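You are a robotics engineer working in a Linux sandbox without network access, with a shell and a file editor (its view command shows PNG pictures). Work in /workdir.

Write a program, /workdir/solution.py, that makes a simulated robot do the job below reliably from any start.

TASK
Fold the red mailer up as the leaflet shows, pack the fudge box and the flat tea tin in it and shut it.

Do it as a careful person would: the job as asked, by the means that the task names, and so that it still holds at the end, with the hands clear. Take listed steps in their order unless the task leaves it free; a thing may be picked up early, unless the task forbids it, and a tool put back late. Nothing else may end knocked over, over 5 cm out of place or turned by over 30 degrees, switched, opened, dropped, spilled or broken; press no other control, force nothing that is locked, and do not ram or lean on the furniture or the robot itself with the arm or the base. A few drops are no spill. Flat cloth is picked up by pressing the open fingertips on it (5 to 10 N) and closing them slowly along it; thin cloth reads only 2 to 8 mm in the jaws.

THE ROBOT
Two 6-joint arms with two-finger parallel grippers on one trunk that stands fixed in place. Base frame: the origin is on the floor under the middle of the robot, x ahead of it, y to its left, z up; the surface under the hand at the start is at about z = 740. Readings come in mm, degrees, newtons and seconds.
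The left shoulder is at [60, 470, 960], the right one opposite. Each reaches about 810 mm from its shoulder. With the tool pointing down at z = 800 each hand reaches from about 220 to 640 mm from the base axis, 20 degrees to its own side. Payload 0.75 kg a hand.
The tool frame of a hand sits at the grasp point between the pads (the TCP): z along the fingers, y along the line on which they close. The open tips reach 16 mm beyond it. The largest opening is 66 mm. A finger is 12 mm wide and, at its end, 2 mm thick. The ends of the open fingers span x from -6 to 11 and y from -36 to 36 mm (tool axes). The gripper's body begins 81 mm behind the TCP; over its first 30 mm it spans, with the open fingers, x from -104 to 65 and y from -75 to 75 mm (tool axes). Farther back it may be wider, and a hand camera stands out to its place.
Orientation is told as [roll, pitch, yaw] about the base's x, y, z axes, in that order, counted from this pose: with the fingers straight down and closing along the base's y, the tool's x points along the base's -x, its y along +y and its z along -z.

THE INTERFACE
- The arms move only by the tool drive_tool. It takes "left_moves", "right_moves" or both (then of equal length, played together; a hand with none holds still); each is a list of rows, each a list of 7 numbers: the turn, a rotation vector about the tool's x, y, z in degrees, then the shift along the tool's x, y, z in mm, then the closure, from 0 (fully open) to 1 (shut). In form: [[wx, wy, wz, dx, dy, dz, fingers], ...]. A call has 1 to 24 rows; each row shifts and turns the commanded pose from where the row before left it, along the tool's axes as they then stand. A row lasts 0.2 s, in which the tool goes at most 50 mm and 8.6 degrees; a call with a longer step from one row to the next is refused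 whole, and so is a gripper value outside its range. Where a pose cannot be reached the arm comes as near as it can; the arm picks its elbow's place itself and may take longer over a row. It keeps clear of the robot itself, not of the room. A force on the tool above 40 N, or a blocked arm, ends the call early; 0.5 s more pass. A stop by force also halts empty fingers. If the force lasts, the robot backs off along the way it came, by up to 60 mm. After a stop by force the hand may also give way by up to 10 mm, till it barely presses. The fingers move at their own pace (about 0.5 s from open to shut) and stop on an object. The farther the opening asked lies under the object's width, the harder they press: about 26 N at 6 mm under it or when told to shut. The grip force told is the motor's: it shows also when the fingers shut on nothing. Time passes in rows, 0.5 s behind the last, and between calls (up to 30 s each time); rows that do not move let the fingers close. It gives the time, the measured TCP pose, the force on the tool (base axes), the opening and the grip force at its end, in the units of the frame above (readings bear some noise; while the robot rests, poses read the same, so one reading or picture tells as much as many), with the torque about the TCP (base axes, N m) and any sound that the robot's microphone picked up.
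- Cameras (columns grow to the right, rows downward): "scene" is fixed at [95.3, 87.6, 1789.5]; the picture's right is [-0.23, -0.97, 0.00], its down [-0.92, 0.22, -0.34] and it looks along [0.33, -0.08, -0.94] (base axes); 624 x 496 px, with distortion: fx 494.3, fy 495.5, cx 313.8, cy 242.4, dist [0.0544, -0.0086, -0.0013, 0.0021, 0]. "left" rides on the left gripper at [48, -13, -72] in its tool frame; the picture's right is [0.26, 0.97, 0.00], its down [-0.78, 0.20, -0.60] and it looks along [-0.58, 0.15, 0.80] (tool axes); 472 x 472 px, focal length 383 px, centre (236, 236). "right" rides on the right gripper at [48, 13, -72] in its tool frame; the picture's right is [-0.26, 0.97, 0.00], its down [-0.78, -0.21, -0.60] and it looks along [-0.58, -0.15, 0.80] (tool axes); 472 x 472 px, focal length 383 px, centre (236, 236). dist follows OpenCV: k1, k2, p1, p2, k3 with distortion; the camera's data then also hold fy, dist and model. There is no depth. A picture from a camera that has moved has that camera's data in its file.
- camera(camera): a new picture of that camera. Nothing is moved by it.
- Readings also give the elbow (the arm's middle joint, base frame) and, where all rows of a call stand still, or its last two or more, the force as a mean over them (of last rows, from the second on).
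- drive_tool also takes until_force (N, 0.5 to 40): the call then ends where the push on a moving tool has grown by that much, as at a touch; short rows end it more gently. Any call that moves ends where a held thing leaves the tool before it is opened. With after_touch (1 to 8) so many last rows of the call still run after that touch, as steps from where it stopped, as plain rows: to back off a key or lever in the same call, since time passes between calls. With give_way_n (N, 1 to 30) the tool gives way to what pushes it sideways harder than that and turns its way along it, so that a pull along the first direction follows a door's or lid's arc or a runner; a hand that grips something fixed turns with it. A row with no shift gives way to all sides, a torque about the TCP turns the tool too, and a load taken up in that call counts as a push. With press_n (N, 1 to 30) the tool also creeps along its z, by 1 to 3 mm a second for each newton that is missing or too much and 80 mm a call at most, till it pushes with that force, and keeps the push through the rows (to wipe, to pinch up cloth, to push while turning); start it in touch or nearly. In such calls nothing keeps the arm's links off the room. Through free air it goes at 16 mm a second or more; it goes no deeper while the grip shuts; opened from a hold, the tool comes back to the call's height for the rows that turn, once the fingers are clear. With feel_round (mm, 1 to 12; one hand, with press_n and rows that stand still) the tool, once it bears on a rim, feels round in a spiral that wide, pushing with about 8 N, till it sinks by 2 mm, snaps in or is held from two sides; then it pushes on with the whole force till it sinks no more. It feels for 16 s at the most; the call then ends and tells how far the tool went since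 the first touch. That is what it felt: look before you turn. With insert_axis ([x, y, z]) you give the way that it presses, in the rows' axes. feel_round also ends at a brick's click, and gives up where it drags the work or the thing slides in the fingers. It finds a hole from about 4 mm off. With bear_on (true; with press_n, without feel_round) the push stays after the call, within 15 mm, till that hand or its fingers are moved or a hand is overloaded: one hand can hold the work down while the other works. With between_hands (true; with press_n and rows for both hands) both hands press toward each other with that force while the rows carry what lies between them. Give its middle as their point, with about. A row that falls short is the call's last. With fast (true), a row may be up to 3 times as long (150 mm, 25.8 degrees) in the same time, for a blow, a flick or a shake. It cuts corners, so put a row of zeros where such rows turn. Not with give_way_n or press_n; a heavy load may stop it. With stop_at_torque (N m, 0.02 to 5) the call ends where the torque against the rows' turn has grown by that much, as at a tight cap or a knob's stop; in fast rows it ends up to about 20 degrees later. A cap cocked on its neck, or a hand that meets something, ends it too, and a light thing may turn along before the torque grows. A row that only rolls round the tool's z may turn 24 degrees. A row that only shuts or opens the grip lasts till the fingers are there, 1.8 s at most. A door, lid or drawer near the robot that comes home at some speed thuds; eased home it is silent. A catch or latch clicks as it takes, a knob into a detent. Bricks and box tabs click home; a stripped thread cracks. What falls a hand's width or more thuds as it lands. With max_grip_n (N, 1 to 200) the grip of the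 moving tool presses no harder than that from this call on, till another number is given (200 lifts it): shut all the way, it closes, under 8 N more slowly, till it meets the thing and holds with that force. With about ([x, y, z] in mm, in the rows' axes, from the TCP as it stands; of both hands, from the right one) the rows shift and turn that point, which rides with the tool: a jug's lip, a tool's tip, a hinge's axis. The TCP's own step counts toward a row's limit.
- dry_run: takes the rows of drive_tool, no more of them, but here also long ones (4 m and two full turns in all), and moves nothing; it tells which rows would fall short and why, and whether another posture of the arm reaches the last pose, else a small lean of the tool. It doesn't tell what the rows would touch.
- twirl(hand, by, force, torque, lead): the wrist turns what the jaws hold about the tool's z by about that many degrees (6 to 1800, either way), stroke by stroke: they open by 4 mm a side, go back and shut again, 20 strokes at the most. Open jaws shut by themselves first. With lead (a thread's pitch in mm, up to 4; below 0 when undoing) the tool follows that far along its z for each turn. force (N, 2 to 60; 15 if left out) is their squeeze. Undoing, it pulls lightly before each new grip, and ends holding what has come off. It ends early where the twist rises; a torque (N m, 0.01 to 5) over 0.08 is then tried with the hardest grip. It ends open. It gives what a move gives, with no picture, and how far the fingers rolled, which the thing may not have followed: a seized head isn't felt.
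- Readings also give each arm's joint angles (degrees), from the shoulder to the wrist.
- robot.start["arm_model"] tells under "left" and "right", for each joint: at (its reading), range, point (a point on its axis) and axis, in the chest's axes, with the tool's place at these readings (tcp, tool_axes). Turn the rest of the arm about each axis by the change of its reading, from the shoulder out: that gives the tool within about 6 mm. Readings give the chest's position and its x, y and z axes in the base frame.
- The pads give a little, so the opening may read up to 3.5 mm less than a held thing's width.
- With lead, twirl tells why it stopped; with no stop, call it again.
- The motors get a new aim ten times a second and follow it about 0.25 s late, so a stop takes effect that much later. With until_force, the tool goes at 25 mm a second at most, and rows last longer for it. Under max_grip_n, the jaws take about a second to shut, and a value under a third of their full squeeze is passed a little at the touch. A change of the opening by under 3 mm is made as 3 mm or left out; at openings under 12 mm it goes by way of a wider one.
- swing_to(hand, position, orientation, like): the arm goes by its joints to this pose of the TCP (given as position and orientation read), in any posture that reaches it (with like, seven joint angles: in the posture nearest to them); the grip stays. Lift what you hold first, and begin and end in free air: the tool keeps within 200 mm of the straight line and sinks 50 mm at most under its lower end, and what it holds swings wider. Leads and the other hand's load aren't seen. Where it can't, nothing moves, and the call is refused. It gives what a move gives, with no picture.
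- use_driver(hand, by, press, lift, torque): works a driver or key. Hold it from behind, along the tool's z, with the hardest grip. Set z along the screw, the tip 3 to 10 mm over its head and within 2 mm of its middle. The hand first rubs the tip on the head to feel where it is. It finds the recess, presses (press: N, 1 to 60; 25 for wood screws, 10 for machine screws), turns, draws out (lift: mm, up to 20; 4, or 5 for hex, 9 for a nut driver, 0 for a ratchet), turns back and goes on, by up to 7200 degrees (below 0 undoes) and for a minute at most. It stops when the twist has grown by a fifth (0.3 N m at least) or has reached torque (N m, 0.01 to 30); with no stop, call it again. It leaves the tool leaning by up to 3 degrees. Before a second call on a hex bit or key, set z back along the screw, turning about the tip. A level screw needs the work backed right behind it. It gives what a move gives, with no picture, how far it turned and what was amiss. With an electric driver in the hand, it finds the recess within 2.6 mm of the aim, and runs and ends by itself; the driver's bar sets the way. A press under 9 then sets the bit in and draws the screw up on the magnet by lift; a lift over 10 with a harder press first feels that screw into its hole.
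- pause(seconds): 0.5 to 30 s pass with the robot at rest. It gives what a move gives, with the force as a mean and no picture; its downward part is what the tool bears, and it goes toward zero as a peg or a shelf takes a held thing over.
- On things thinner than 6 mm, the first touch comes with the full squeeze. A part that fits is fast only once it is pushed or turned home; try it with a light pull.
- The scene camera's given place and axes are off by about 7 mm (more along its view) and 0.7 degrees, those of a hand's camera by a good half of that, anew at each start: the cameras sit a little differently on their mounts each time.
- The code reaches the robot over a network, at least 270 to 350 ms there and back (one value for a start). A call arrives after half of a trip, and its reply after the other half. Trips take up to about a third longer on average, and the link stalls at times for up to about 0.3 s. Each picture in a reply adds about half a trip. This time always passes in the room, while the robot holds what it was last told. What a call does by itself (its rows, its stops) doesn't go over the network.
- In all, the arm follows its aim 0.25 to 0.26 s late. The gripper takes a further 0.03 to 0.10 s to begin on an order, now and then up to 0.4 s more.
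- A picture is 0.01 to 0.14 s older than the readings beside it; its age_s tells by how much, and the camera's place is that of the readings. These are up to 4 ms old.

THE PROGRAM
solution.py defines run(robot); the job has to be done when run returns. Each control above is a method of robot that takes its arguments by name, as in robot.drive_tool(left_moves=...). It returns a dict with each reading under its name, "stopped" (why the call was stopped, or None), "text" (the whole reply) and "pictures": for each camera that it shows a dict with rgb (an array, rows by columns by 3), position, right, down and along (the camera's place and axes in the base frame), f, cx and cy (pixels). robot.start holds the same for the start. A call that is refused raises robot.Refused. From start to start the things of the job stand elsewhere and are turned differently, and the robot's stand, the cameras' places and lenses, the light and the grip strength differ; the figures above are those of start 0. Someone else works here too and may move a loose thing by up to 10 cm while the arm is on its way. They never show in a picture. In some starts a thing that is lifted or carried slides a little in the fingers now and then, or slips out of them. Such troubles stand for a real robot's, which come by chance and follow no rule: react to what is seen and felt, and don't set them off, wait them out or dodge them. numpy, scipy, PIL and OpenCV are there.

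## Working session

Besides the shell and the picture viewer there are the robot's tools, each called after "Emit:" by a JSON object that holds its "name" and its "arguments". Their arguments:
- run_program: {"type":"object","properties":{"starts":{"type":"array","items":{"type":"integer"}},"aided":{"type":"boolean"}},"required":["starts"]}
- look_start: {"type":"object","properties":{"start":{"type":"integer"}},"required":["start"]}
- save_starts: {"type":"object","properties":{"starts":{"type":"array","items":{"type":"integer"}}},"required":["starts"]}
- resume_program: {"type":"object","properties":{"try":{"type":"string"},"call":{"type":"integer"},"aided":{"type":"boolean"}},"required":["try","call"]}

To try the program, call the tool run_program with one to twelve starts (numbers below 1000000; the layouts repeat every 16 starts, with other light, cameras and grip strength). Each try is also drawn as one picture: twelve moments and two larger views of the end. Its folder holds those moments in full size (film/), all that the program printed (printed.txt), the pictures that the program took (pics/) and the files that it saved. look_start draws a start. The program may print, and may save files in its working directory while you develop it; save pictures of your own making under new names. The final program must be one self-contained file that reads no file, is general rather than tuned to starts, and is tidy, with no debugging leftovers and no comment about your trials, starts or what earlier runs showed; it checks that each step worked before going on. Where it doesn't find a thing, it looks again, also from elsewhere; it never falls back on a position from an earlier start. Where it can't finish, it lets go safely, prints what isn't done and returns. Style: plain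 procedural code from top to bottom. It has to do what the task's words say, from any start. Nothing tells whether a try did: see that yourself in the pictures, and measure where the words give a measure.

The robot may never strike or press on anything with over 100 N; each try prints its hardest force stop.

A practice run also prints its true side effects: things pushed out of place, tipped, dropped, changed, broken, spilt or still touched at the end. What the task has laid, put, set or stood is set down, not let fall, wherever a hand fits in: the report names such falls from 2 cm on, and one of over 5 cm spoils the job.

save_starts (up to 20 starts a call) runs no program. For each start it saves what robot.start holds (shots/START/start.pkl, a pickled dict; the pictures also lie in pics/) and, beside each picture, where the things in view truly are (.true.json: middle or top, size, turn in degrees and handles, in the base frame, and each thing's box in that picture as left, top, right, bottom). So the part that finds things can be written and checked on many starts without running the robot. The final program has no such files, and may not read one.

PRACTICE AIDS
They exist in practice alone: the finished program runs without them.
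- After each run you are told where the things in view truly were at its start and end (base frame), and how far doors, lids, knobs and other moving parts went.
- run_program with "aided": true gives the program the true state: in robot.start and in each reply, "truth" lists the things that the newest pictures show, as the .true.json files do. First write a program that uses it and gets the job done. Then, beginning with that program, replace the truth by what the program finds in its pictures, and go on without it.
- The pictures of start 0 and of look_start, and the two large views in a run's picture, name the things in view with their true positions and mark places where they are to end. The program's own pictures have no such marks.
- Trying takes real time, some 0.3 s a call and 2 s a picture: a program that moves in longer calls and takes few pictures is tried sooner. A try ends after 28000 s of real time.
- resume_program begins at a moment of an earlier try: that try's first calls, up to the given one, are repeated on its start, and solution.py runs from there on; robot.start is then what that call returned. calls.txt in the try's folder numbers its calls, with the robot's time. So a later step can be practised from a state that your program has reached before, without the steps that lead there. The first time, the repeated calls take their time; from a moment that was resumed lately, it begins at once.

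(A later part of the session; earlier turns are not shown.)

Emit:
{"name": "run_program", "arguments": {"starts": [0,4,6,7,10,12,13,14,15], "aided": true}}

```text
start 0: the program ran to its end; ended at 1598 s after 549 calls; force stops 1, the hardest at 40 N; side effects: none; picture: runs/053_start0/film.png
truly, at the start (base frame, mm): red mailer middle [405.0, -6.0, 741.0], turned 131.0 degrees; fudge box middle [398.0, 407.0, 748.0], turned -116.0 degrees; red mailer inside top [402.0, -9.0, 743.0], turned 131.0 degrees; flat tea tin middle [391.0, -290.0, 748.0], turned 57.0 degrees; red mailer back wall middle [344.0, -59.0, 741.0], turned to -0.0 degrees (shut 90.0, open 0.0); red mailer lid middle [285.0, -110.0, 741.0], turned to -0.0 degrees (shut 90.0, open 0.0); red mailer left back ear middle [416.0, -139.0, 741.0], turned to 0.0 degrees (shut 90.0, open 0.0); red mailer left lid wing middle [348.0, -185.0, 741.0], turned to 0.0 degrees (shut 90.0, open 0.0); red mailer tuck flap middle [228.0, -159.0, 741.0], turned to -0.0 degrees (shut 90.0, open 0.0); red mailer right lid wing middle [220.0, -36.0, 741.0], turned to 0.0 degrees (shut 90.0, open 0.0); red mailer right back ear middle [275.0, 24.0, 741.0], turned to 0.0 degrees (shut 90.0, open 0.0); red mailer left outer wall middle [482.0, -95.0, 741.0], turned to -0.0 degrees (shut 90.0, open 0.0); red mailer left wall top middle [503.0, -119.0, 741.0], turned to -0.0 degrees (shut 90.0, open 0.0); red mailer right outer wall middle [328.0, 83.0, 741.0], turned to -0.0 degrees (shut 90.0, open 0.0); red mailer front wall middle [466.0, 47.0, 741.0], turned to 0.0 degrees (shut 90.0, open 0.0); red mailer left inner wall middle [524.0, -143.0, 741.0], turned to -0.0 degrees (shut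 90.0, open 0.0)
truly, at the end (base frame, mm): flat tea tin middle [384.0, -392.0, 748.0], turned 42.0 degrees; red mailer left wall top middle [387.0, 80.0, 799.0], turned to 93.4 degrees (shut 90.0, open 0.0); red mailer right wall top middle [392.0, -90.0, 799.0], turned to 92.6 degrees (shut 90.0, open 0.0); red mailer left outer wall middle [387.0, 83.0, 771.0], turned to 89.5 degrees (shut 90.0, open 0.0); red mailer right outer wall middle [392.0, -94.0, 771.0], turned to 89.5 degrees (shut 90.0, open 0.0); red mailer left lid wing middle [388.0, 72.0, 776.0], turned to 88.9 degrees (shut 90.0, open 0.0); red mailer left inner wall middle [387.0, 76.0, 771.0], turned to 85.9 degrees (shut 90.0, open 0.0); red mailer right lid wing middle [393.0, -82.0, 776.0], turned to 88.9 degrees (shut 90.0, open 0.0); red mailer right inner wall middle [392.0, -86.0, 771.0], turned to 86.7 degrees (shut 90.0, open 0.0); red mailer lid middle [390.0, -5.0, 797.0], turned to 91.4 degrees (shut 90.0, open 0.0); red mailer front wall middle [338.0, -7.0, 770.0], turned to 89.2 degrees (shut 90.0, open 0.0); red mailer tuck flap middle [341.0, -6.0, 769.0], turned to 88.2 degrees (shut 90.0, open 0.0); red mailer back wall middle [441.0, -4.0, 771.0], turned to 91.2 degrees (shut 90.0, open 0.0)
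truly, parts that move: red mailer back wall turns from 90 (shut) to 0 (open) degrees: -0 at the start, -0.1 to 144.8 on the way, 91.2 at the end; red mailer lid turns from 90 (shut) to 0 (open) degrees: -0 at the start, -29.2 to 91.4 on the way, 91.4 at the end; red mailer left back ear turns from 90 (shut) to 0 (open) degrees: 0 at the start, -10.1 to 161.9 on the way, 89.4 at the end; red mailer left lid wing turns from 90 (shut) to 0 (open) degrees: 0 at the start, -1 to 158.4 on the way, 88.9 at the end; red mailer tuck flap turns from 90 (shut) to 0 (open) degrees: -0 at the start, -0 to 116.9 on the way, 88.2 at the end; red mailer right lid wing turns from 90 (shut) to 0 (open) degrees: 0 at the start, -2.2 to 162.3 on the way, 88.9 at the end; red mailer right back ear turns from 90 (shut) to 0 (open) degrees: 0 at the start, -29.8 to 168.8 on the way, 89.4 at the end; red mailer left outer wall turns from 90 (shut) to 0 (open) degrees: -0 at the start, -0.2 to 90.5 on the way, 89.5 at the end
Not yet done: standing the front wall up, since a move was stopped (stopped in row 9 (right hand): the force on the tool passed its limit at 40 N (the readings are from after the stop); the commanded pose is now the measured one).

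start 4: the program ran to its end; ended at 1431 s after 494 calls; force stops 0; side effects: none; picture: runs/053_start4/film.png
truly, at the start (base frame, mm): red mailer middle [342.0, 28.0, 741.0], turned -88.0 degrees; fudge box middle [315.0, 317.0, 748.0], turned 43.0 degrees; red mailer inside top [346.0, 28.0, 743.0], turned -88.0 degrees; flat tea tin middle [387.0, -285.0, 748.0], turned -154.0 degrees; red mailer left wall top middle [337.0, 177.0, 741.0], turned to -0.0 degrees (shut 90.0, open 0.0); red mailer left outer wall middle [338.0, 145.0, 741.0], turned to -0.0 degrees (shut 90.0, open 0.0); red mailer left back ear middle [417.0, 138.0, 741.0], turned to 0.0 degrees (shut 90.0, open 0.0); red mailer left inner wall middle [336.0, 209.0, 741.0], turned to -0.0 degrees (shut 90.0, open 0.0); red mailer left front ear middle [259.0, 132.0, 741.0], turned to -0.0 degrees (shut 90.0, open 0.0); red mailer left lid wing middle [498.0, 131.0, 741.0], turned to 0.0 degrees (shut 90.0, open 0.0); red mailer back wall middle [423.0, 31.0, 741.0], turned to -0.0 degrees (shut 90.0, open 0.0); red mailer right front ear middle [267.0, -82.0, 741.0], turned to -0.0 degrees (shut 90.0, open 0.0); red mailer right outer wall middle [346.0, -90.0, 741.0], turned to -0.0 degrees (shut 90.0, open 0.0); red mailer right wall top middle [347.0, -122.0, 741.0], turned to -0.0 degrees (shut 90.0, open 0.0); red mailer lid middle [501.0, 33.0, 741.0], turned to -0.0 degrees (shut 90.0, open 0.0); red mailer front wall middle [262.0, 25.0, 741.0], turned to 0.0 degrees (shut 90.0, open 0.0)
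truly, at the end (base frame, mm): flat tea tin middle [382.0, -384.0, 748.0], turned -168.0 degrees; red mailer right wall top middle [387.0, -84.0, 800.0], turned to 87.8 degrees (shut 90.0, open 0.0); red mailer left wall top middle [379.0, 86.0, 799.0], turned to 92.7 degrees (shut 90.0, open 0.0); red mailer right outer wall middle [388.0, -88.0, 771.0], turned to 89.5 degrees (shut 90.0, open 0.0); red mailer left outer wall middle [379.0, 89.0, 771.0], turned to 89.5 degrees (shut 90.0, open 0.0); red mailer right lid wing middle [388.0, -76.0, 776.0], turned to 89.0 degrees (shut 90.0, open 0.0); red mailer right inner wall middle [387.0, -81.0, 772.0], turned to 91.5 degrees (shut 90.0, open 0.0); red mailer left lid wing middle [380.0, 78.0, 776.0], turned to 88.9 degrees (shut 90.0, open 0.0); red mailer left inner wall middle [379.0, 82.0, 771.0], turned to 86.6 degrees (shut 90.0, open 0.0); red mailer lid middle [383.0, 1.0, 797.0], turned to 91.4 degrees (shut 90.0, open 0.0); red mailer front wall middle [331.0, -2.0, 770.0], turned to 89.2 degrees (shut 90.0, open 0.0); red mailer tuck flap middle [334.0, -2.0, 769.0], turned to 88.2 degrees (shut 90.0, open 0.0); red mailer back wall middle [434.0, 3.0, 771.0], turned to 91.2 degrees (shut 90.0, open 0.0)
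truly, parts that move: red mailer left wall top turns from 90 (shut) to 0 (open) degrees: -0 at the start, -0.3 to 98.1 on the way, 92.7 at the end; red mailer left outer wall turns from 90 (shut) to 0 (open) degrees: -0 at the start, -0.1 to 90.5 on the way, 89.5 at the end; red mailer left back ear turns from 90 (shut) to 0 (open) degrees: 0 at the start, -10.1 to 159.2 on the way, 89.4 at the end; red mailer left inner wall turns from 90 (shut) to 0 (open) degrees: -0 at the start, -0 to 109.6 on the way, 86.6 at the end; red mailer left front ear turns from 90 (shut) to 0 (open) degrees: -0 at the start, -24 to 168.4 on the way, 89.4 at the end; red mailer left lid wing turns from 90 (shut) to 0 (open) degrees: 0 at the start, -1 to 162.4 on the way, 88.9 at the end; red mailer back wall turns from 90 (shut) to 0 (open) degrees: -0 at the start, -0.1 to 144.8 on the way, 91.2 at the end; red mailer right front ear turns from 90 (shut) to 0 (open) degrees: -0 at the start, -24 to 166.1 on the way, 89.4 at the end

start 6: the program ran to its end; ended at 1518 s after 511 calls; force stops 0; side effects: none; picture: runs/053_start6/film.png
truly, at the start (base frame, mm): red mailer middle [243.0, 26.0, 741.0], turned -56.0 degrees; fudge box middle [300.0, 352.0, 748.0], turned -93.0 degrees; red mailer inside top [247.0, 28.0, 743.0], turned -56.0 degrees; flat tea tin middle [224.0, -394.0, 748.0], turned 105.0 degrees; red mailer left lid wing middle [322.0, 196.0, 741.0], turned to 0.0 degrees (shut 90.0, open 0.0); red mailer right inner wall middle [343.0, -125.0, 741.0], turned to -0.0 degrees (shut 90.0, open 0.0); red mailer right wall top middle [326.0, -99.0, 741.0], turned to -0.0 degrees (shut 90.0, open 0.0); red mailer tuck flap middle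 [439.0, 155.0, 741.0], turned to -0.0 degrees (shut 90.0, open 0.0); red mailer right outer wall middle [308.0, -72.0, 741.0], turned to -0.0 degrees (shut 90.0, open 0.0); red mailer lid middle [376.0, 114.0, 741.0], turned to -0.0 degrees (shut 90.0, open 0.0); red mailer right front ear middle [237.0, -107.0, 741.0], turned to -0.0 degrees (shut 90.0, open 0.0); red mailer left back ear middle [250.0, 159.0, 741.0], turned to 0.0 degrees (shut 90.0, open 0.0); red mailer right back ear middle [368.0, -20.0, 741.0], turned to 0.0 degrees (shut 90.0, open 0.0); red mailer back wall middle [310.0, 70.0, 741.0], turned to -0.0 degrees (shut 90.0, open 0.0); red mailer right lid wing middle [431.0, 32.0, 741.0], turned to 0.0 degrees (shut 90.0, open 0.0); red mailer front wall middle [176.0, -18.0, 741.0], turned to 0.0 degrees (shut 90.0, open 0.0)
truly, at the end (base frame, mm): flat tea tin middle [224.0, -394.0, 748.0], turned 105.0 degrees; red mailer left wall top middle [381.0, 82.0, 799.0], turned to 91.8 degrees (shut 90.0, open 0.0); red mailer right wall top middle [379.0, -89.0, 800.0], turned to 86.1 degrees (shut 90.0, open 0.0); red mailer left outer wall middle [381.0, 85.0, 771.0], turned to 89.5 degrees (shut 90.0, open 0.0); red mailer right outer wall middle [379.0, -92.0, 771.0], turned to 89.5 degrees (shut 90.0, open 0.0); red mailer left lid wing middle [382.0, 74.0, 776.0], turned to 88.9 degrees (shut 90.0, open 0.0); red mailer left inner wall middle [381.0, 78.0, 771.0], turned to 87.5 degrees (shut 90.0, open 0.0); red mailer right lid wing middle [380.0, -81.0, 776.0], turned to 89.9 degrees (shut 90.0, open 0.0); red mailer right inner wall middle [379.0, -85.0, 772.0], turned to 93.1 degrees (shut 90.0, open 0.0); red mailer lid middle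 [380.0, -4.0, 797.0], turned to 91.4 degrees (shut 90.0, open 0.0); red mailer front wall middle [328.0, -3.0, 770.0], turned to 89.2 degrees (shut 90.0, open 0.0); red mailer tuck flap middle [331.0, -3.0, 769.0], turned to 88.2 degrees (shut 90.0, open 0.0); red mailer back wall middle [431.0, -4.0, 771.0], turned to 91.2 degrees (shut 90.0, open 0.0); mailer leaflet middle [712.0, 103.0, 873.0], turned -87.0 degrees
truly, parts that move: red mailer left lid wing turns from 90 (shut) to 0 (open) degrees: 0 at the start, 0 to 162.8 on the way, 88.9 at the end; red mailer right inner wall turns from 90 (shut) to 0 (open) degrees: -0 at the start, -0 to 110.5 on the way, 93.1 at the end; red mailer right wall top turns from 90 (shut) to 0 (open) degrees: -0 at the start, -0 to 92.3 on the way, 86.1 at the end; red mailer tuck flap turns from 90 (shut) to 0 (open) degrees: -0 at the start, -0.2 to 111.4 on the way, 88.2 at the end; red mailer right outer wall turns from 90 (shut) to 0 (open) degrees: -0 at the start, -0 to 90.5 on the way, 89.5 at the end; red mailer lid turns from 90 (shut) to 0 (open) degrees: -0 at the start, -15.8 to 91.4 on the way, 91.4 at the end; red mailer right front ear turns from 90 (shut) to 0 (open) degrees: -0 at the start, -22.3 to 166.6 on the way, 89.4 at the end; red mailer left back ear turns from 90 (shut) to 0 (open) degrees: 0 at the start, -22.6 to 161.6 on the way, 89.4 at the end
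Not yet done: packing the fudge box, since the fudge box is no longer where it was.

start 7: the program ran to its end; ended at 1508 s after 514 calls; force stops 0; side effects: none; picture: runs/053_start7/film.png
truly, at the start (base frame, mm): red mailer middle [391.0, 13.0, 741.0], turned 27.0 degrees; fudge box middle [254.0, 391.0, 748.0], turned -82.0 degrees; red mailer inside top [389.0, 17.0, 743.0], turned 27.0 degrees; flat tea tin middle [283.0, -297.0, 748.0], turned 84.0 degrees; red mailer right lid wing middle [407.0, 200.0, 741.0], turned to 0.0 degrees (shut 90.0, open 0.0); red mailer lid middle [320.0, 156.0, 741.0], turned to -0.0 degrees (shut 90.0, open 0.0); red mailer left front ear middle [330.0, -106.0, 741.0], turned to -0.0 degrees (shut 90.0, open 0.0); red mailer tuck flap middle [286.0, 223.0, 741.0], turned to -0.0 degrees (shut 90.0, open 0.0); red mailer right back ear middle [452.0, 132.0, 741.0], turned to 0.0 degrees (shut 90.0, open 0.0); red mailer back wall middle [355.0, 85.0, 741.0], turned to -0.0 degrees (shut 90.0, open 0.0); red mailer left outer wall middle [286.0, -39.0, 741.0], turned to -0.0 degrees (shut 90.0, open 0.0); red mailer left wall top middle [257.0, -54.0, 741.0], turned to -0.0 degrees (shut 90.0, open 0.0); red mailer front wall middle [427.0, -59.0, 741.0], turned to 0.0 degrees (shut 90.0, open 0.0); red mailer left inner wall middle [229.0, -68.0, 741.0], turned to -0.0 degrees (shut 90.0, open 0.0); red mailer left lid wing middle [232.0, 112.0, 741.0], turned to 0.0 degrees (shut 90.0, open 0.0); red mailer right outer wall middle [496.0, 66.0, 741.0], turned to -0.0 degrees (shut 90.0, open 0.0)
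truly, at the end (base frame, mm): flat tea tin middle [331.0, -382.0, 748.0], turned 64.0 degrees; red mailer left wall top middle [382.0, 87.0, 799.0], turned to 93.5 degrees (shut 90.0, open 0.0); red mailer right wall top middle [382.0, -83.0, 799.0], turned to 91.7 degrees (shut 90.0, open 0.0); red mailer left outer wall middle [382.0, 90.0, 771.0], turned to 89.5 degrees (shut 90.0, open 0.0); red mailer left lid wing middle [383.0, 79.0, 776.0], turned to 88.9 degrees (shut 90.0, open 0.0); red mailer left inner wall middle [382.0, 83.0, 771.0], turned to 85.8 degrees (shut 90.0, open 0.0); red mailer right outer wall middle [382.0, -87.0, 771.0], turned to 89.5 degrees (shut 90.0, open 0.0); red mailer right lid wing middle [383.0, -76.0, 776.0], turned to 88.9 degrees (shut 90.0, open 0.0); red mailer right inner wall middle [382.0, -80.0, 771.0], turned to 87.6 degrees (shut 90.0, open 0.0); red mailer lid middle [383.0, 2.0, 797.0], turned to 91.3 degrees (shut 90.0, open 0.0); red mailer front wall middle [330.0, 2.0, 770.0], turned to 89.2 degrees (shut 90.0, open 0.0); red mailer back wall middle [433.0, 2.0, 771.0], turned to 91.3 degrees (shut 90.0, open 0.0)
truly, parts that move: red mailer right lid wing turns from 90 (shut) to 0 (open) degrees: 0 at the start, 0 to 160.9 on the way, 88.9 at the end; red mailer lid turns from 90 (shut) to 0 (open) degrees: -0 at the start, -26.9 to 91.4 on the way, 91.3 at the end; red mailer left front ear turns from 90 (shut) to 0 (open) degrees: -0 at the start, -23.6 to 165.5 on the way, 89.4 at the end; red mailer tuck flap turns from 90 (shut) to 0 (open) degrees: -0 at the start, -0 to 115 on the way, 88.2 at the end; red mailer right back ear turns from 90 (shut) to 0 (open) degrees: 0 at the start, -29.8 to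 161 on the way, 89.4 at the end; red mailer back wall turns from 90 (shut) to 0 (open) degrees: -0 at the start, -0.1 to 144.9 on the way, 91.3 at the end; red mailer left outer wall turns from 90 (shut) to 0 (open) degrees: -0 at the start, -0.1 to 90.5 on the way, 89.5 at the end; red mailer left wall top turns from 90 (shut) to 0 (open) degrees: -0 at the start, -0 to 99.3 on the way, 93.5 at the end

start 10: the program ran to its end; ended at 809 s after 283 calls; force stops 5, the hardest at 40 N; side effects: none; picture: runs/053_start10/film.png
truly, at the start (base frame, mm): red mailer middle [366.0, -89.0, 741.0], turned -137.0 degrees; fudge box middle [296.0, 330.0, 748.0], turned -81.0 degrees; red mailer inside top [369.0, -92.0, 743.0], turned -137.0 degrees; flat tea tin middle [267.0, -403.0, 748.0], turned 108.0 degrees; red mailer right lid wing middle [403.0, -273.0, 741.0], turned to 0.0 degrees (shut 90.0, open 0.0); red mailer right back ear middle [341.0, -220.0, 741.0], turned to 0.0 degrees (shut 90.0, open 0.0); red mailer right wall top middle [256.0, -191.0, 741.0], turned to -0.0 degrees (shut 90.0, open 0.0); red mailer right outer wall middle [280.0, -169.0, 741.0], turned to -0.0 degrees (shut 90.0, open 0.0); red mailer right inner wall middle [233.0, -212.0, 741.0], turned to -0.0 degrees (shut 90.0, open 0.0); red mailer lid middle [475.0, -205.0, 741.0], turned to -0.0 degrees (shut 90.0, open 0.0); red mailer back wall middle [421.0, -148.0, 741.0], turned to -0.0 degrees (shut 90.0, open 0.0); red mailer left front ear middle [390.0, 42.0, 741.0], turned to -0.0 degrees (shut 90.0, open 0.0); red mailer tuck flap middle [526.0, -260.0, 741.0], turned to -0.0 degrees (shut 90.0, open 0.0); red mailer front wall middle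 [311.0, -30.0, 741.0], turned to 0.0 degrees (shut 90.0, open 0.0); red mailer left outer wall middle [452.0, -9.0, 741.0], turned to -0.0 degrees (shut 90.0, open 0.0); red mailer left wall top middle [475.0, 13.0, 741.0], turned to -0.0 degrees (shut 90.0, open 0.0)
truly, at the end (base frame, mm): red mailer middle [340.0, 9.0, 764.0], turned -79.0 degrees; fudge box middle [329.0, 383.0, 748.0], turned -69.0 degrees; red mailer inside top [344.0, 10.0, 764.0], turned -79.0 degrees; flat tea tin middle [267.0, -403.0, 748.0], turned 108.0 degrees; red mailer left inner wall middle [304.0, 187.0, 766.0], turned to 0.4 degrees (shut 90.0, open 0.0); red mailer right inner wall middle [376.0, -168.0, 765.0], turned to -0.0 degrees (shut 90.0, open 0.0); red mailer right front ear middle [325.0, -103.0, 812.0], turned to 2.6 degrees (shut 90.0, open 0.0); red mailer left front ear middle [278.0, 106.0, 814.0], turned to -10.4 degrees (shut 90.0, open 0.0); red mailer left wall top middle [310.0, 156.0, 765.0], turned to 0.7 degrees (shut 90.0, open 0.0); red mailer right wall top middle [369.0, -138.0, 764.0], turned to 0.6 degrees (shut 90.0, open 0.0); red mailer left outer wall middle [316.0, 125.0, 765.0], turned to 0.8 degrees (shut 90.0, open 0.0); red mailer right outer wall middle [363.0, -106.0, 764.0], turned to -0.0 degrees (shut 90.0, open 0.0); red mailer left back ear middle [391.0, 129.0, 742.0], turned to 0.2 degrees (shut 90.0, open 0.0); red mailer left lid wing middle [472.0, 136.0, 742.0], turned to 0.1 degrees (shut 90.0, open 0.0); red mailer right back ear middle [432.0, -76.0, 756.0], turned to 39.2 degrees (shut 90.0, open 0.0); red mailer front wall middle [303.0, 2.0, 814.0], turned to 83.4 degrees (shut 90.0, open 0.0)
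truly, parts that move: red mailer right lid wing turns from 90 (shut) to 0 (open) degrees: 0 at the start, 0 to 1.3 on the way, 1.2 at the end; red mailer right back ear turns from 90 (shut) to 0 (open) degrees: 0 at the start, 0 to 76.9 on the way, 39.2 at the end; red mailer right wall top turns from 90 (shut) to 0 (open) degrees: -0 at the start, -0 to 1.3 on the way, 0.6 at the end; red mailer right outer wall turns from 90 (shut) to 0 (open) degrees: -0 at the start, -0.2 to 2 on the way, -0 at the end; red mailer right inner wall turns from 90 (shut) to 0 (open) degrees: -0 at the start, -0 to -0 on the way, -0 at the end; red mailer lid turns from 90 (shut) to 0 (open) degrees: -0 at the start, -0.2 to 0.1 on the way, -0.2 at the end; red mailer back wall turns from 90 (shut) to 0 (open) degrees: -0 at the start, -0 to 55.2 on the way, 25.7 at the end; red mailer left front ear turns from 90 (shut) to 0 (open) degrees: -0 at the start, -23.8 to 0.2 on the way, -10.4 at the end
Not yet done: standing the front wall up, since a move was stopped (stopped in row 5 (right hand): the force on the tool passed its limit at 40 N (the readings are from after the stop); the commanded pose is now the measured one).
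Not yet done: standing the front wall up, since a move was stopped (stopped in row 6 (right hand): the force on the tool passed its limit at 40 N (the readings are from after the stop); the commanded pose is now the measured one).
Not yet done: standing the front wall up, since a move was stopped (stopped in row 5 (right hand): the force on the tool passed its limit at 40 N (the readings are from after the stop); the commanded pose is now the measured one).
Not yet done: standing the front wall up, since a move was stopped (stopped in row 6 (right hand): the force on the tool passed its limit at 40 N (the readings are from after the stop); the commanded pose is now the measured one).
Not yet done: standing the back wall up, since a move was stopped (stopped in row 3 (left hand): the force on the tool passed its limit at 40 N (the readings are from after the stop); the commanded pose is now the measured one).
Not yet done: standing the back wall up, since the right hand has missed the front wall.
Not yet done: standing the back wall up, since the mailer does not look as it should.
Not yet done: standing the back wall up, since the mailer does not look as it should.
Not yet done: standing the back wall up, since the mailer does not look as it should.
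FAILED standing the back wall up

start 12: the program ran to its end; ended at 1659 s after 574 calls; force stops 0; side effects: none; picture: runs/053_start12/film.png
truly, at the start (base frame, mm): red mailer middle [372.0, -49.0, 741.0], turned -102.0 degrees; fudge box middle [351.0, 414.0, 748.0], turned 106.0 degrees; red mailer inside top [376.0, -50.0, 743.0], turned -102.0 degrees; flat tea tin middle [360.0, -397.0, 748.0], turned 118.0 degrees; red mailer right outer wall middle [348.0, -164.0, 741.0], turned to -0.0 degrees (shut 90.0, open 0.0); red mailer right back ear middle [427.0, -171.0, 741.0], turned to 0.0 degrees (shut 90.0, open 0.0); red mailer right wall top middle [341.0, -196.0, 741.0], turned to -0.0 degrees (shut 90.0, open 0.0); red mailer right inner wall middle [334.0, -226.0, 741.0], turned to -0.0 degrees (shut 90.0, open 0.0); red mailer right front ear middle [272.0, -138.0, 741.0], turned to -0.0 degrees (shut 90.0, open 0.0); red mailer right lid wing middle [508.0, -179.0, 741.0], turned to 0.0 degrees (shut 90.0, open 0.0); red mailer back wall middle [451.0, -66.0, 741.0], turned to -0.0 degrees (shut 90.0, open 0.0); red mailer front wall middle [294.0, -32.0, 741.0], turned to 0.0 degrees (shut 90.0, open 0.0); red mailer lid middle [528.0, -83.0, 741.0], turned to -0.0 degrees (shut 90.0, open 0.0); red mailer tuck flap middle [602.0, -99.0, 741.0], turned to -0.0 degrees (shut 90.0, open 0.0); red mailer left back ear middle [472.0, 39.0, 741.0], turned to 0.0 degrees (shut 90.0, open 0.0); red mailer left front ear middle [318.0, 72.0, 741.0], turned to -0.0 degrees (shut 90.0, open 0.0)
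truly, at the end (base frame, mm): flat tea tin middle [360.0, -397.0, 748.0], turned 118.0 degrees; red mailer right wall top middle [389.0, -89.0, 799.0], turned to 93.4 degrees (shut 90.0, open 0.0); red mailer left wall top middle [391.0, 81.0, 799.0], turned to 93.8 degrees (shut 90.0, open 0.0); red mailer right outer wall middle [389.0, -92.0, 771.0], turned to 89.5 degrees (shut 90.0, open 0.0); red mailer right lid wing middle [390.0, -81.0, 776.0], turned to 88.9 degrees (shut 90.0, open 0.0); red mailer right inner wall middle [389.0, -85.0, 771.0], turned to 85.9 degrees (shut 90.0, open 0.0); red mailer left outer wall middle [391.0, 85.0, 771.0], turned to 89.5 degrees (shut 90.0, open 0.0); red mailer left lid wing middle [392.0, 73.0, 776.0], turned to 88.9 degrees (shut 90.0, open 0.0); red mailer left inner wall middle [391.0, 77.0, 771.0], turned to 85.5 degrees (shut 90.0, open 0.0); red mailer lid middle [390.0, -4.0, 797.0], turned to 91.4 degrees (shut 90.0, open 0.0); red mailer front wall middle [338.0, -3.0, 770.0], turned to 89.2 degrees (shut 90.0, open 0.0); red mailer back wall middle [441.0, -5.0, 771.0], turned to 91.2 degrees (shut 90.0, open 0.0)
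truly, parts that move: red mailer right outer wall turns from 90 (shut) to 0 (open) degrees: -0 at the start, -0 to 90.5 on the way, 89.5 at the end; red mailer right back ear turns from 90 (shut) to 0 (open) degrees: 0 at the start, -30.3 to 162.6 on the way, 89.4 at the end; red mailer right wall top turns from 90 (shut) to 0 (open) degrees: -0 at the start, -0 to 94.9 on the way, 93.4 at the end; red mailer right inner wall turns from 90 (shut) to 0 (open) degrees: -0 at the start, -0 to 110.3 on the way, 85.9 at the end; red mailer right front ear turns from 90 (shut) to 0 (open) degrees: -0 at the start, -23.3 to 166 on the way, 89.4 at the end; red mailer right lid wing turns from 90 (shut) to 0 (open) degrees: 0 at the start, 0 to 159.5 on the way, 88.9 at the end; red mailer back wall turns from 90 (shut) to 0 (open) degrees: -0 at the start, -0 to 144.7 on the way, 91.2 at the end; red mailer front wall turns from 90 (shut) to 0 (open) degrees: 0 at the start, 0 to 144.9 on the way, 89.2 at the end
Not yet done: standing the front wall up, since the right front ear has not come up.
Not yet done: standing the front wall up, since the right front ear has not come up.
Not yet done: standing the back wall up, since the right back ear has not come up.

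start 13: the program ran to its end; ended at 1375 s after 469 calls; force stops 0; side effects: none; picture: runs/053_start13/film.png
truly, at the start (base frame, mm): red mailer middle [330.0, -1.0, 741.0], turned -79.0 degrees; fudge box middle [269.0, 352.0, 748.0], turned 148.0 degrees; red mailer inside top [334.0, 0.0, 743.0], turned -79.0 degrees; flat tea tin middle [351.0, -321.0, 748.0], turned 112.0 degrees; red mailer left back ear middle [387.0, 120.0, 741.0], turned to 0.0 degrees (shut 90.0, open 0.0); red mailer left lid wing middle [468.0, 126.0, 741.0], turned to 0.0 degrees (shut 90.0, open 0.0); red mailer left inner wall middle [295.0, 177.0, 741.0], turned to -0.0 degrees (shut 90.0, open 0.0); red mailer right outer wall middle [353.0, -116.0, 741.0], turned to -0.0 degrees (shut 90.0, open 0.0); red mailer left wall top middle [301.0, 146.0, 741.0], turned to -0.0 degrees (shut 90.0, open 0.0); red mailer right wall top middle [360.0, -148.0, 741.0], turned to -0.0 degrees (shut 90.0, open 0.0); red mailer right front ear middle [274.0, -122.0, 741.0], turned to -0.0 degrees (shut 90.0, open 0.0); red mailer right inner wall middle [366.0, -179.0, 741.0], turned to -0.0 degrees (shut 90.0, open 0.0); red mailer left outer wall middle [308.0, 114.0, 741.0], turned to -0.0 degrees (shut 90.0, open 0.0); red mailer right back ear middle [429.0, -91.0, 741.0], turned to 0.0 degrees (shut 90.0, open 0.0); red mailer front wall middle [252.0, -17.0, 741.0], turned to 0.0 degrees (shut 90.0, open 0.0); red mailer back wall middle [410.0, 15.0, 741.0], turned to -0.0 degrees (shut 90.0, open 0.0)
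truly, at the end (base frame, mm): flat tea tin middle [420.0, -360.0, 748.0], turned 113.0 degrees; red mailer left wall top middle [389.0, 83.0, 800.0], turned to 87.9 degrees (shut 90.0, open 0.0); red mailer right wall top middle [388.0, -87.0, 799.0], turned to 93.0 degrees (shut 90.0, open 0.0); red mailer left outer wall middle [389.0, 86.0, 771.0], turned to 89.5 degrees (shut 90.0, open 0.0); red mailer left lid wing middle [390.0, 75.0, 776.0], turned to 88.9 degrees (shut 90.0, open 0.0); red mailer right outer wall middle [388.0, -91.0, 771.0], turned to 89.5 degrees (shut 90.0, open 0.0); red mailer left inner wall middle [389.0, 79.0, 772.0], turned to 91.4 degrees (shut 90.0, open 0.0); red mailer right lid wing middle [389.0, -80.0, 776.0], turned to 88.9 degrees (shut 90.0, open 0.0); red mailer right inner wall middle [388.0, -84.0, 771.0], turned to 86.3 degrees (shut 90.0, open 0.0); red mailer lid middle [389.0, -2.0, 797.0], turned to 91.3 degrees (shut 90.0, open 0.0); red mailer front wall middle [337.0, -2.0, 770.0], turned to 89.2 degrees (shut 90.0, open 0.0); red mailer back wall middle [439.0, -3.0, 771.0], turned to 91.3 degrees (shut 90.0, open 0.0)
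truly, parts that move: red mailer left back ear turns from 90 (shut) to 0 (open) degrees: 0 at the start, -21.3 to 162.2 on the way, 89.4 at the end; red mailer left lid wing turns from 90 (shut) to 0 (open) degrees: 0 at the start, -1.4 to 161 on the way, 88.9 at the end; red mailer left inner wall turns from 90 (shut) to 0 (open) degrees: -0 at the start, -0 to 110.1 on the way, 91.4 at the end; red mailer right outer wall turns from 90 (shut) to 0 (open) degrees: -0 at the start, -0 to 90.5 on the way, 89.5 at the end; red mailer left wall top turns from 90 (shut) to 0 (open) degrees: -0 at the start, -0.5 to 90.1 on the way, 87.9 at the end; red mailer right wall top turns from 90 (shut) to 0 (open) degrees: -0 at the start, -0 to 95 on the way, 93 at the end; red mailer right front ear turns from 90 (shut) to 0 (open) degrees: -0 at the start, -22.9 to 167.4 on the way, 89.4 at the end; red mailer right inner wall turns from 90 (shut) to 0 (open) degrees: -0 at the start, -0 to 109.3 on the way, 86.3 at the end
Not yet done: moving the flat tea tin aside, since the flat tea tin is no longer where it was.

start 14: the program ran to its end; ended at 1440 s after 501 calls; force stops 0; side effects: gift mailer right side is still touched; picture: runs/053_start14/film.png
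truly, at the start (base frame, mm): red mailer middle [375.0, 67.0, 741.0], turned -101.0 degrees; fudge box middle [428.0, 331.0, 748.0], turned 9.0 degrees; red mailer inside top [379.0, 67.0, 743.0], turned -101.0 degrees; flat tea tin middle [418.0, -258.0, 748.0], turned -52.0 degrees; red mailer right wall top middle [347.0, -80.0, 741.0], turned to -0.0 degrees (shut 90.0, open 0.0); red mailer right outer wall middle [353.0, -48.0, 741.0], turned to -0.0 degrees (shut 90.0, open 0.0); red mailer right inner wall middle [341.0, -111.0, 741.0], turned to -0.0 degrees (shut 90.0, open 0.0); red mailer right front ear middle [277.0, -24.0, 741.0], turned to -0.0 degrees (shut 90.0, open 0.0); red mailer right back ear middle [433.0, -53.0, 741.0], turned to 0.0 degrees (shut 90.0, open 0.0); red mailer front wall middle [296.0, 82.0, 741.0], turned to 0.0 degrees (shut 90.0, open 0.0); red mailer right lid wing middle [514.0, -59.0, 741.0], turned to 0.0 degrees (shut 90.0, open 0.0); red mailer back wall middle [454.0, 52.0, 741.0], turned to -0.0 degrees (shut 90.0, open 0.0); red mailer left front ear middle [317.0, 188.0, 741.0], turned to -0.0 degrees (shut 90.0, open 0.0); red mailer left wall top middle [403.0, 215.0, 741.0], turned to -0.0 degrees (shut 90.0, open 0.0); red mailer left inner wall middle [408.0, 246.0, 741.0], turned to -0.0 degrees (shut 90.0, open 0.0); red mailer left outer wall middle [397.0, 183.0, 741.0], turned to -0.0 degrees (shut 90.0, open 0.0)
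truly, at the end (base frame, mm): red mailer middle [386.0, 0.0, 742.0], turned -87.0 degrees; fudge box middle [428.0, 331.0, 748.0], turned 9.0 degrees; red mailer inside top [390.0, 1.0, 743.0], turned -87.0 degrees; flat tea tin middle [438.0, -381.0, 748.0], turned -72.0 degrees; red mailer right wall top middle [390.0, -85.0, 799.0], turned to 94.1 degrees (shut 90.0, open 0.0); red mailer right outer wall middle [390.0, -88.0, 771.0], turned to 89.5 degrees (shut 90.0, open 0.0); red mailer right inner wall middle [390.0, -81.0, 771.0], turned to 85.2 degrees (shut 90.0, open 0.0); red mailer right front ear middle [361.0, -86.0, 769.0], turned to 89.4 degrees (shut 90.0, open 0.0); red mailer right lid wing middle [443.0, -95.0, 850.0], turned to 0.8 degrees (shut 90.0, open 0.0); red mailer front wall middle [334.0, -2.0, 770.0], turned to 89.8 degrees (shut 90.0, open 0.0); red mailer lid middle [438.0, 3.0, 850.0], turned to 0.1 degrees (shut 90.0, open 0.0); red mailer back wall middle [438.0, 3.0, 771.0], turned to 89.6 degrees (shut 90.0, open 0.0); red mailer tuck flap middle [438.0, 2.0, 925.0], turned to -0.0 degrees (shut 90.0, open 0.0); red mailer left wall top middle [382.0, 85.0, 800.0], turned to 94.0 degrees (shut 90.0, open 0.0); red mailer left inner wall middle [382.0, 82.0, 771.0], turned to 85.3 degrees (shut 90.0, open 0.0); red mailer left outer wall middle [381.0, 89.0, 771.0], turned to 89.5 degrees (shut 90.0, open 0.0)
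truly, parts that move: red mailer right wall top turns from 90 (shut) to 0 (open) degrees: -0 at the start, -0 to 94.8 on the way, 94.1 at the end; red mailer right outer wall turns from 90 (shut) to 0 (open) degrees: -0 at the start, -0.1 to 90.7 on the way, 89.5 at the end; red mailer right inner wall turns from 90 (shut) to 0 (open) degrees: -0 at the start, -0 to 110.2 on the way, 85.2 at the end; red mailer right front ear turns from 90 (shut) to 0 (open) degrees: -0 at the start, -22.6 to 166 on the way, 89.4 at the end; red mailer right back ear turns from 90 (shut) to 0 (open) degrees: 0 at the start, -29 to 163.3 on the way, 89.4 at the end; red mailer front wall turns from 90 (shut) to 0 (open) degrees: 0 at the start, 0 to 144.7 on the way, 89.8 at the end; red mailer right lid wing turns from 90 (shut) to 0 (open) degrees: 0 at the start, 0 to 1.4 on the way, 0.8 at the end; red mailer back wall turns from 90 (shut) to 0 (open) degrees: -0 at the start, -0.1 to 144.8 on the way, 89.6 at the end
Not yet done: moving the flat tea tin aside, since the flat tea tin is no longer where it was.
Not yet done: packing the fudge box, since the fudge box is no longer where it was.
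Not yet done: packing the fudge box, since the fudge box is no longer where it was.
Not yet done: packing the fudge box, since the fudge box is no longer where it was.
Not yet done: packing the fudge box, since the fudge box is no longer where it was.
Not yet done: packing the fudge box, since the fudge box is no longer where it was.
FAILED packing the fudge box

start 15: the program ran to its end; ended at 1812 s after 618 calls; force stops 0; side effects: none; picture: runs/053_start15/film.png
truly, at the start (base frame, mm): red mailer middle [369.0, -40.0, 741.0], turned -163.0 degrees; fudge box middle [386.0, 332.0, 748.0], turned -158.0 degrees; red mailer inside top [370.0, -44.0, 743.0], turned -163.0 degrees; flat tea tin middle [349.0, -436.0, 748.0], turned -16.0 degrees; red mailer front wall middle [345.0, 37.0, 741.0], turned to 0.0 degrees (shut 90.0, open 0.0); red mailer left front ear middle [448.0, 67.0, 741.0], turned to -0.0 degrees (shut 90.0, open 0.0); red mailer right front ear middle [243.0, 4.0, 741.0], turned to -0.0 degrees (shut 90.0, open 0.0); red mailer left outer wall middle [481.0, -5.0, 741.0], turned to -0.0 degrees (shut 90.0, open 0.0); red mailer right outer wall middle [256.0, -74.0, 741.0], turned to -0.0 degrees (shut 90.0, open 0.0); red mailer left wall top middle [512.0, 4.0, 741.0], turned to -0.0 degrees (shut 90.0, open 0.0); red mailer right back ear middle [289.0, -147.0, 741.0], turned to 0.0 degrees (shut 90.0, open 0.0); red mailer right wall top middle [225.0, -84.0, 741.0], turned to -0.0 degrees (shut 90.0, open 0.0); red mailer left inner wall middle [542.0, 13.0, 741.0], turned to -0.0 degrees (shut 90.0, open 0.0); red mailer right inner wall middle [195.0, -93.0, 741.0], turned to 0.0 degrees (shut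 90.0, open 0.0); red mailer back wall middle [392.0, -117.0, 741.0], turned to -0.0 degrees (shut 90.0, open 0.0); red mailer right lid wing middle [322.0, -221.0, 741.0], turned to 0.0 degrees (shut 90.0, open 0.0)
truly, at the end (base frame, mm): red mailer middle [388.0, -4.0, 741.0], turned -94.0 degrees; fudge box middle [387.0, -5.0, 751.0], turned -93.0 degrees; flat tea tin middle [349.0, -436.0, 748.0], turned -16.0 degrees; red mailer right lid wing middle [381.0, -82.0, 811.0], turned to 88.0 degrees (shut 90.0, open 0.0); red mailer left lid wing middle [390.0, 73.0, 811.0], turned to 88.0 degrees (shut 90.0, open 0.0); red mailer right wall top middle [383.0, -89.0, 800.0], turned to 89.5 degrees (shut 90.0, open 0.0); red mailer left wall top middle [394.0, 81.0, 800.0], turned to 89.6 degrees (shut 90.0, open 0.0); red mailer right outer wall middle [383.0, -93.0, 771.0], turned to 89.5 degrees (shut 90.0, open 0.0); red mailer left outer wall middle [394.0, 84.0, 771.0], turned to 89.5 degrees (shut 90.0, open 0.0); red mailer tuck flap middle [333.0, -1.0, 848.0], turned to 53.8 degrees (shut 90.0, open 0.0); red mailer lid middle [398.0, -5.0, 828.0], turned to 54.0 degrees (shut 90.0, open 0.0); red mailer front wall middle [337.0, -1.0, 770.0], turned to 90.7 degrees (shut 90.0, open 0.0); red mailer back wall middle [439.0, -8.0, 771.0], turned to 90.9 degrees (shut 90.0, open 0.0)
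truly, parts that move: red mailer front wall turns from 90 (shut) to 0 (open) degrees: 0 at the start, 0 to 144.9 on the way, 90.7 at the end; red mailer left front ear turns from 90 (shut) to 0 (open) degrees: -0 at the start, -23.2 to 167.8 on the way, 89.4 at the end; red mailer right front ear turns from 90 (shut) to 0 (open) degrees: -0 at the start, -23.3 to 167.5 on the way, 89.4 at the end; red mailer left outer wall turns from 90 (shut) to 0 (open) degrees: -0 at the start, -0.1 to 90.5 on the way, 89.5 at the end; red mailer right outer wall turns from 90 (shut) to 0 (open) degrees: -0 at the start, -0 to 90.6 on the way, 89.5 at the end; red mailer left wall top turns from 90 (shut) to 0 (open) degrees: -0 at the start, -0.3 to 98.3 on the way, 89.6 at the end; red mailer right back ear turns from 90 (shut) to 0 (open) degrees: 0 at the start, -28.6 to 159.1 on the way, 89.4 at the end; red mailer right wall top turns from 90 (shut) to 0 (open) degrees: -0 at the start, -0 to 91.6 on the way, 89.5 at the end
Not yet done: shutting the lid.
Not yet done: shutting the lid.
Not yet done: shutting the lid.
Not yet done: shutting the lid.
Not yet done: shutting the lid.
FAILED shutting the lid
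```

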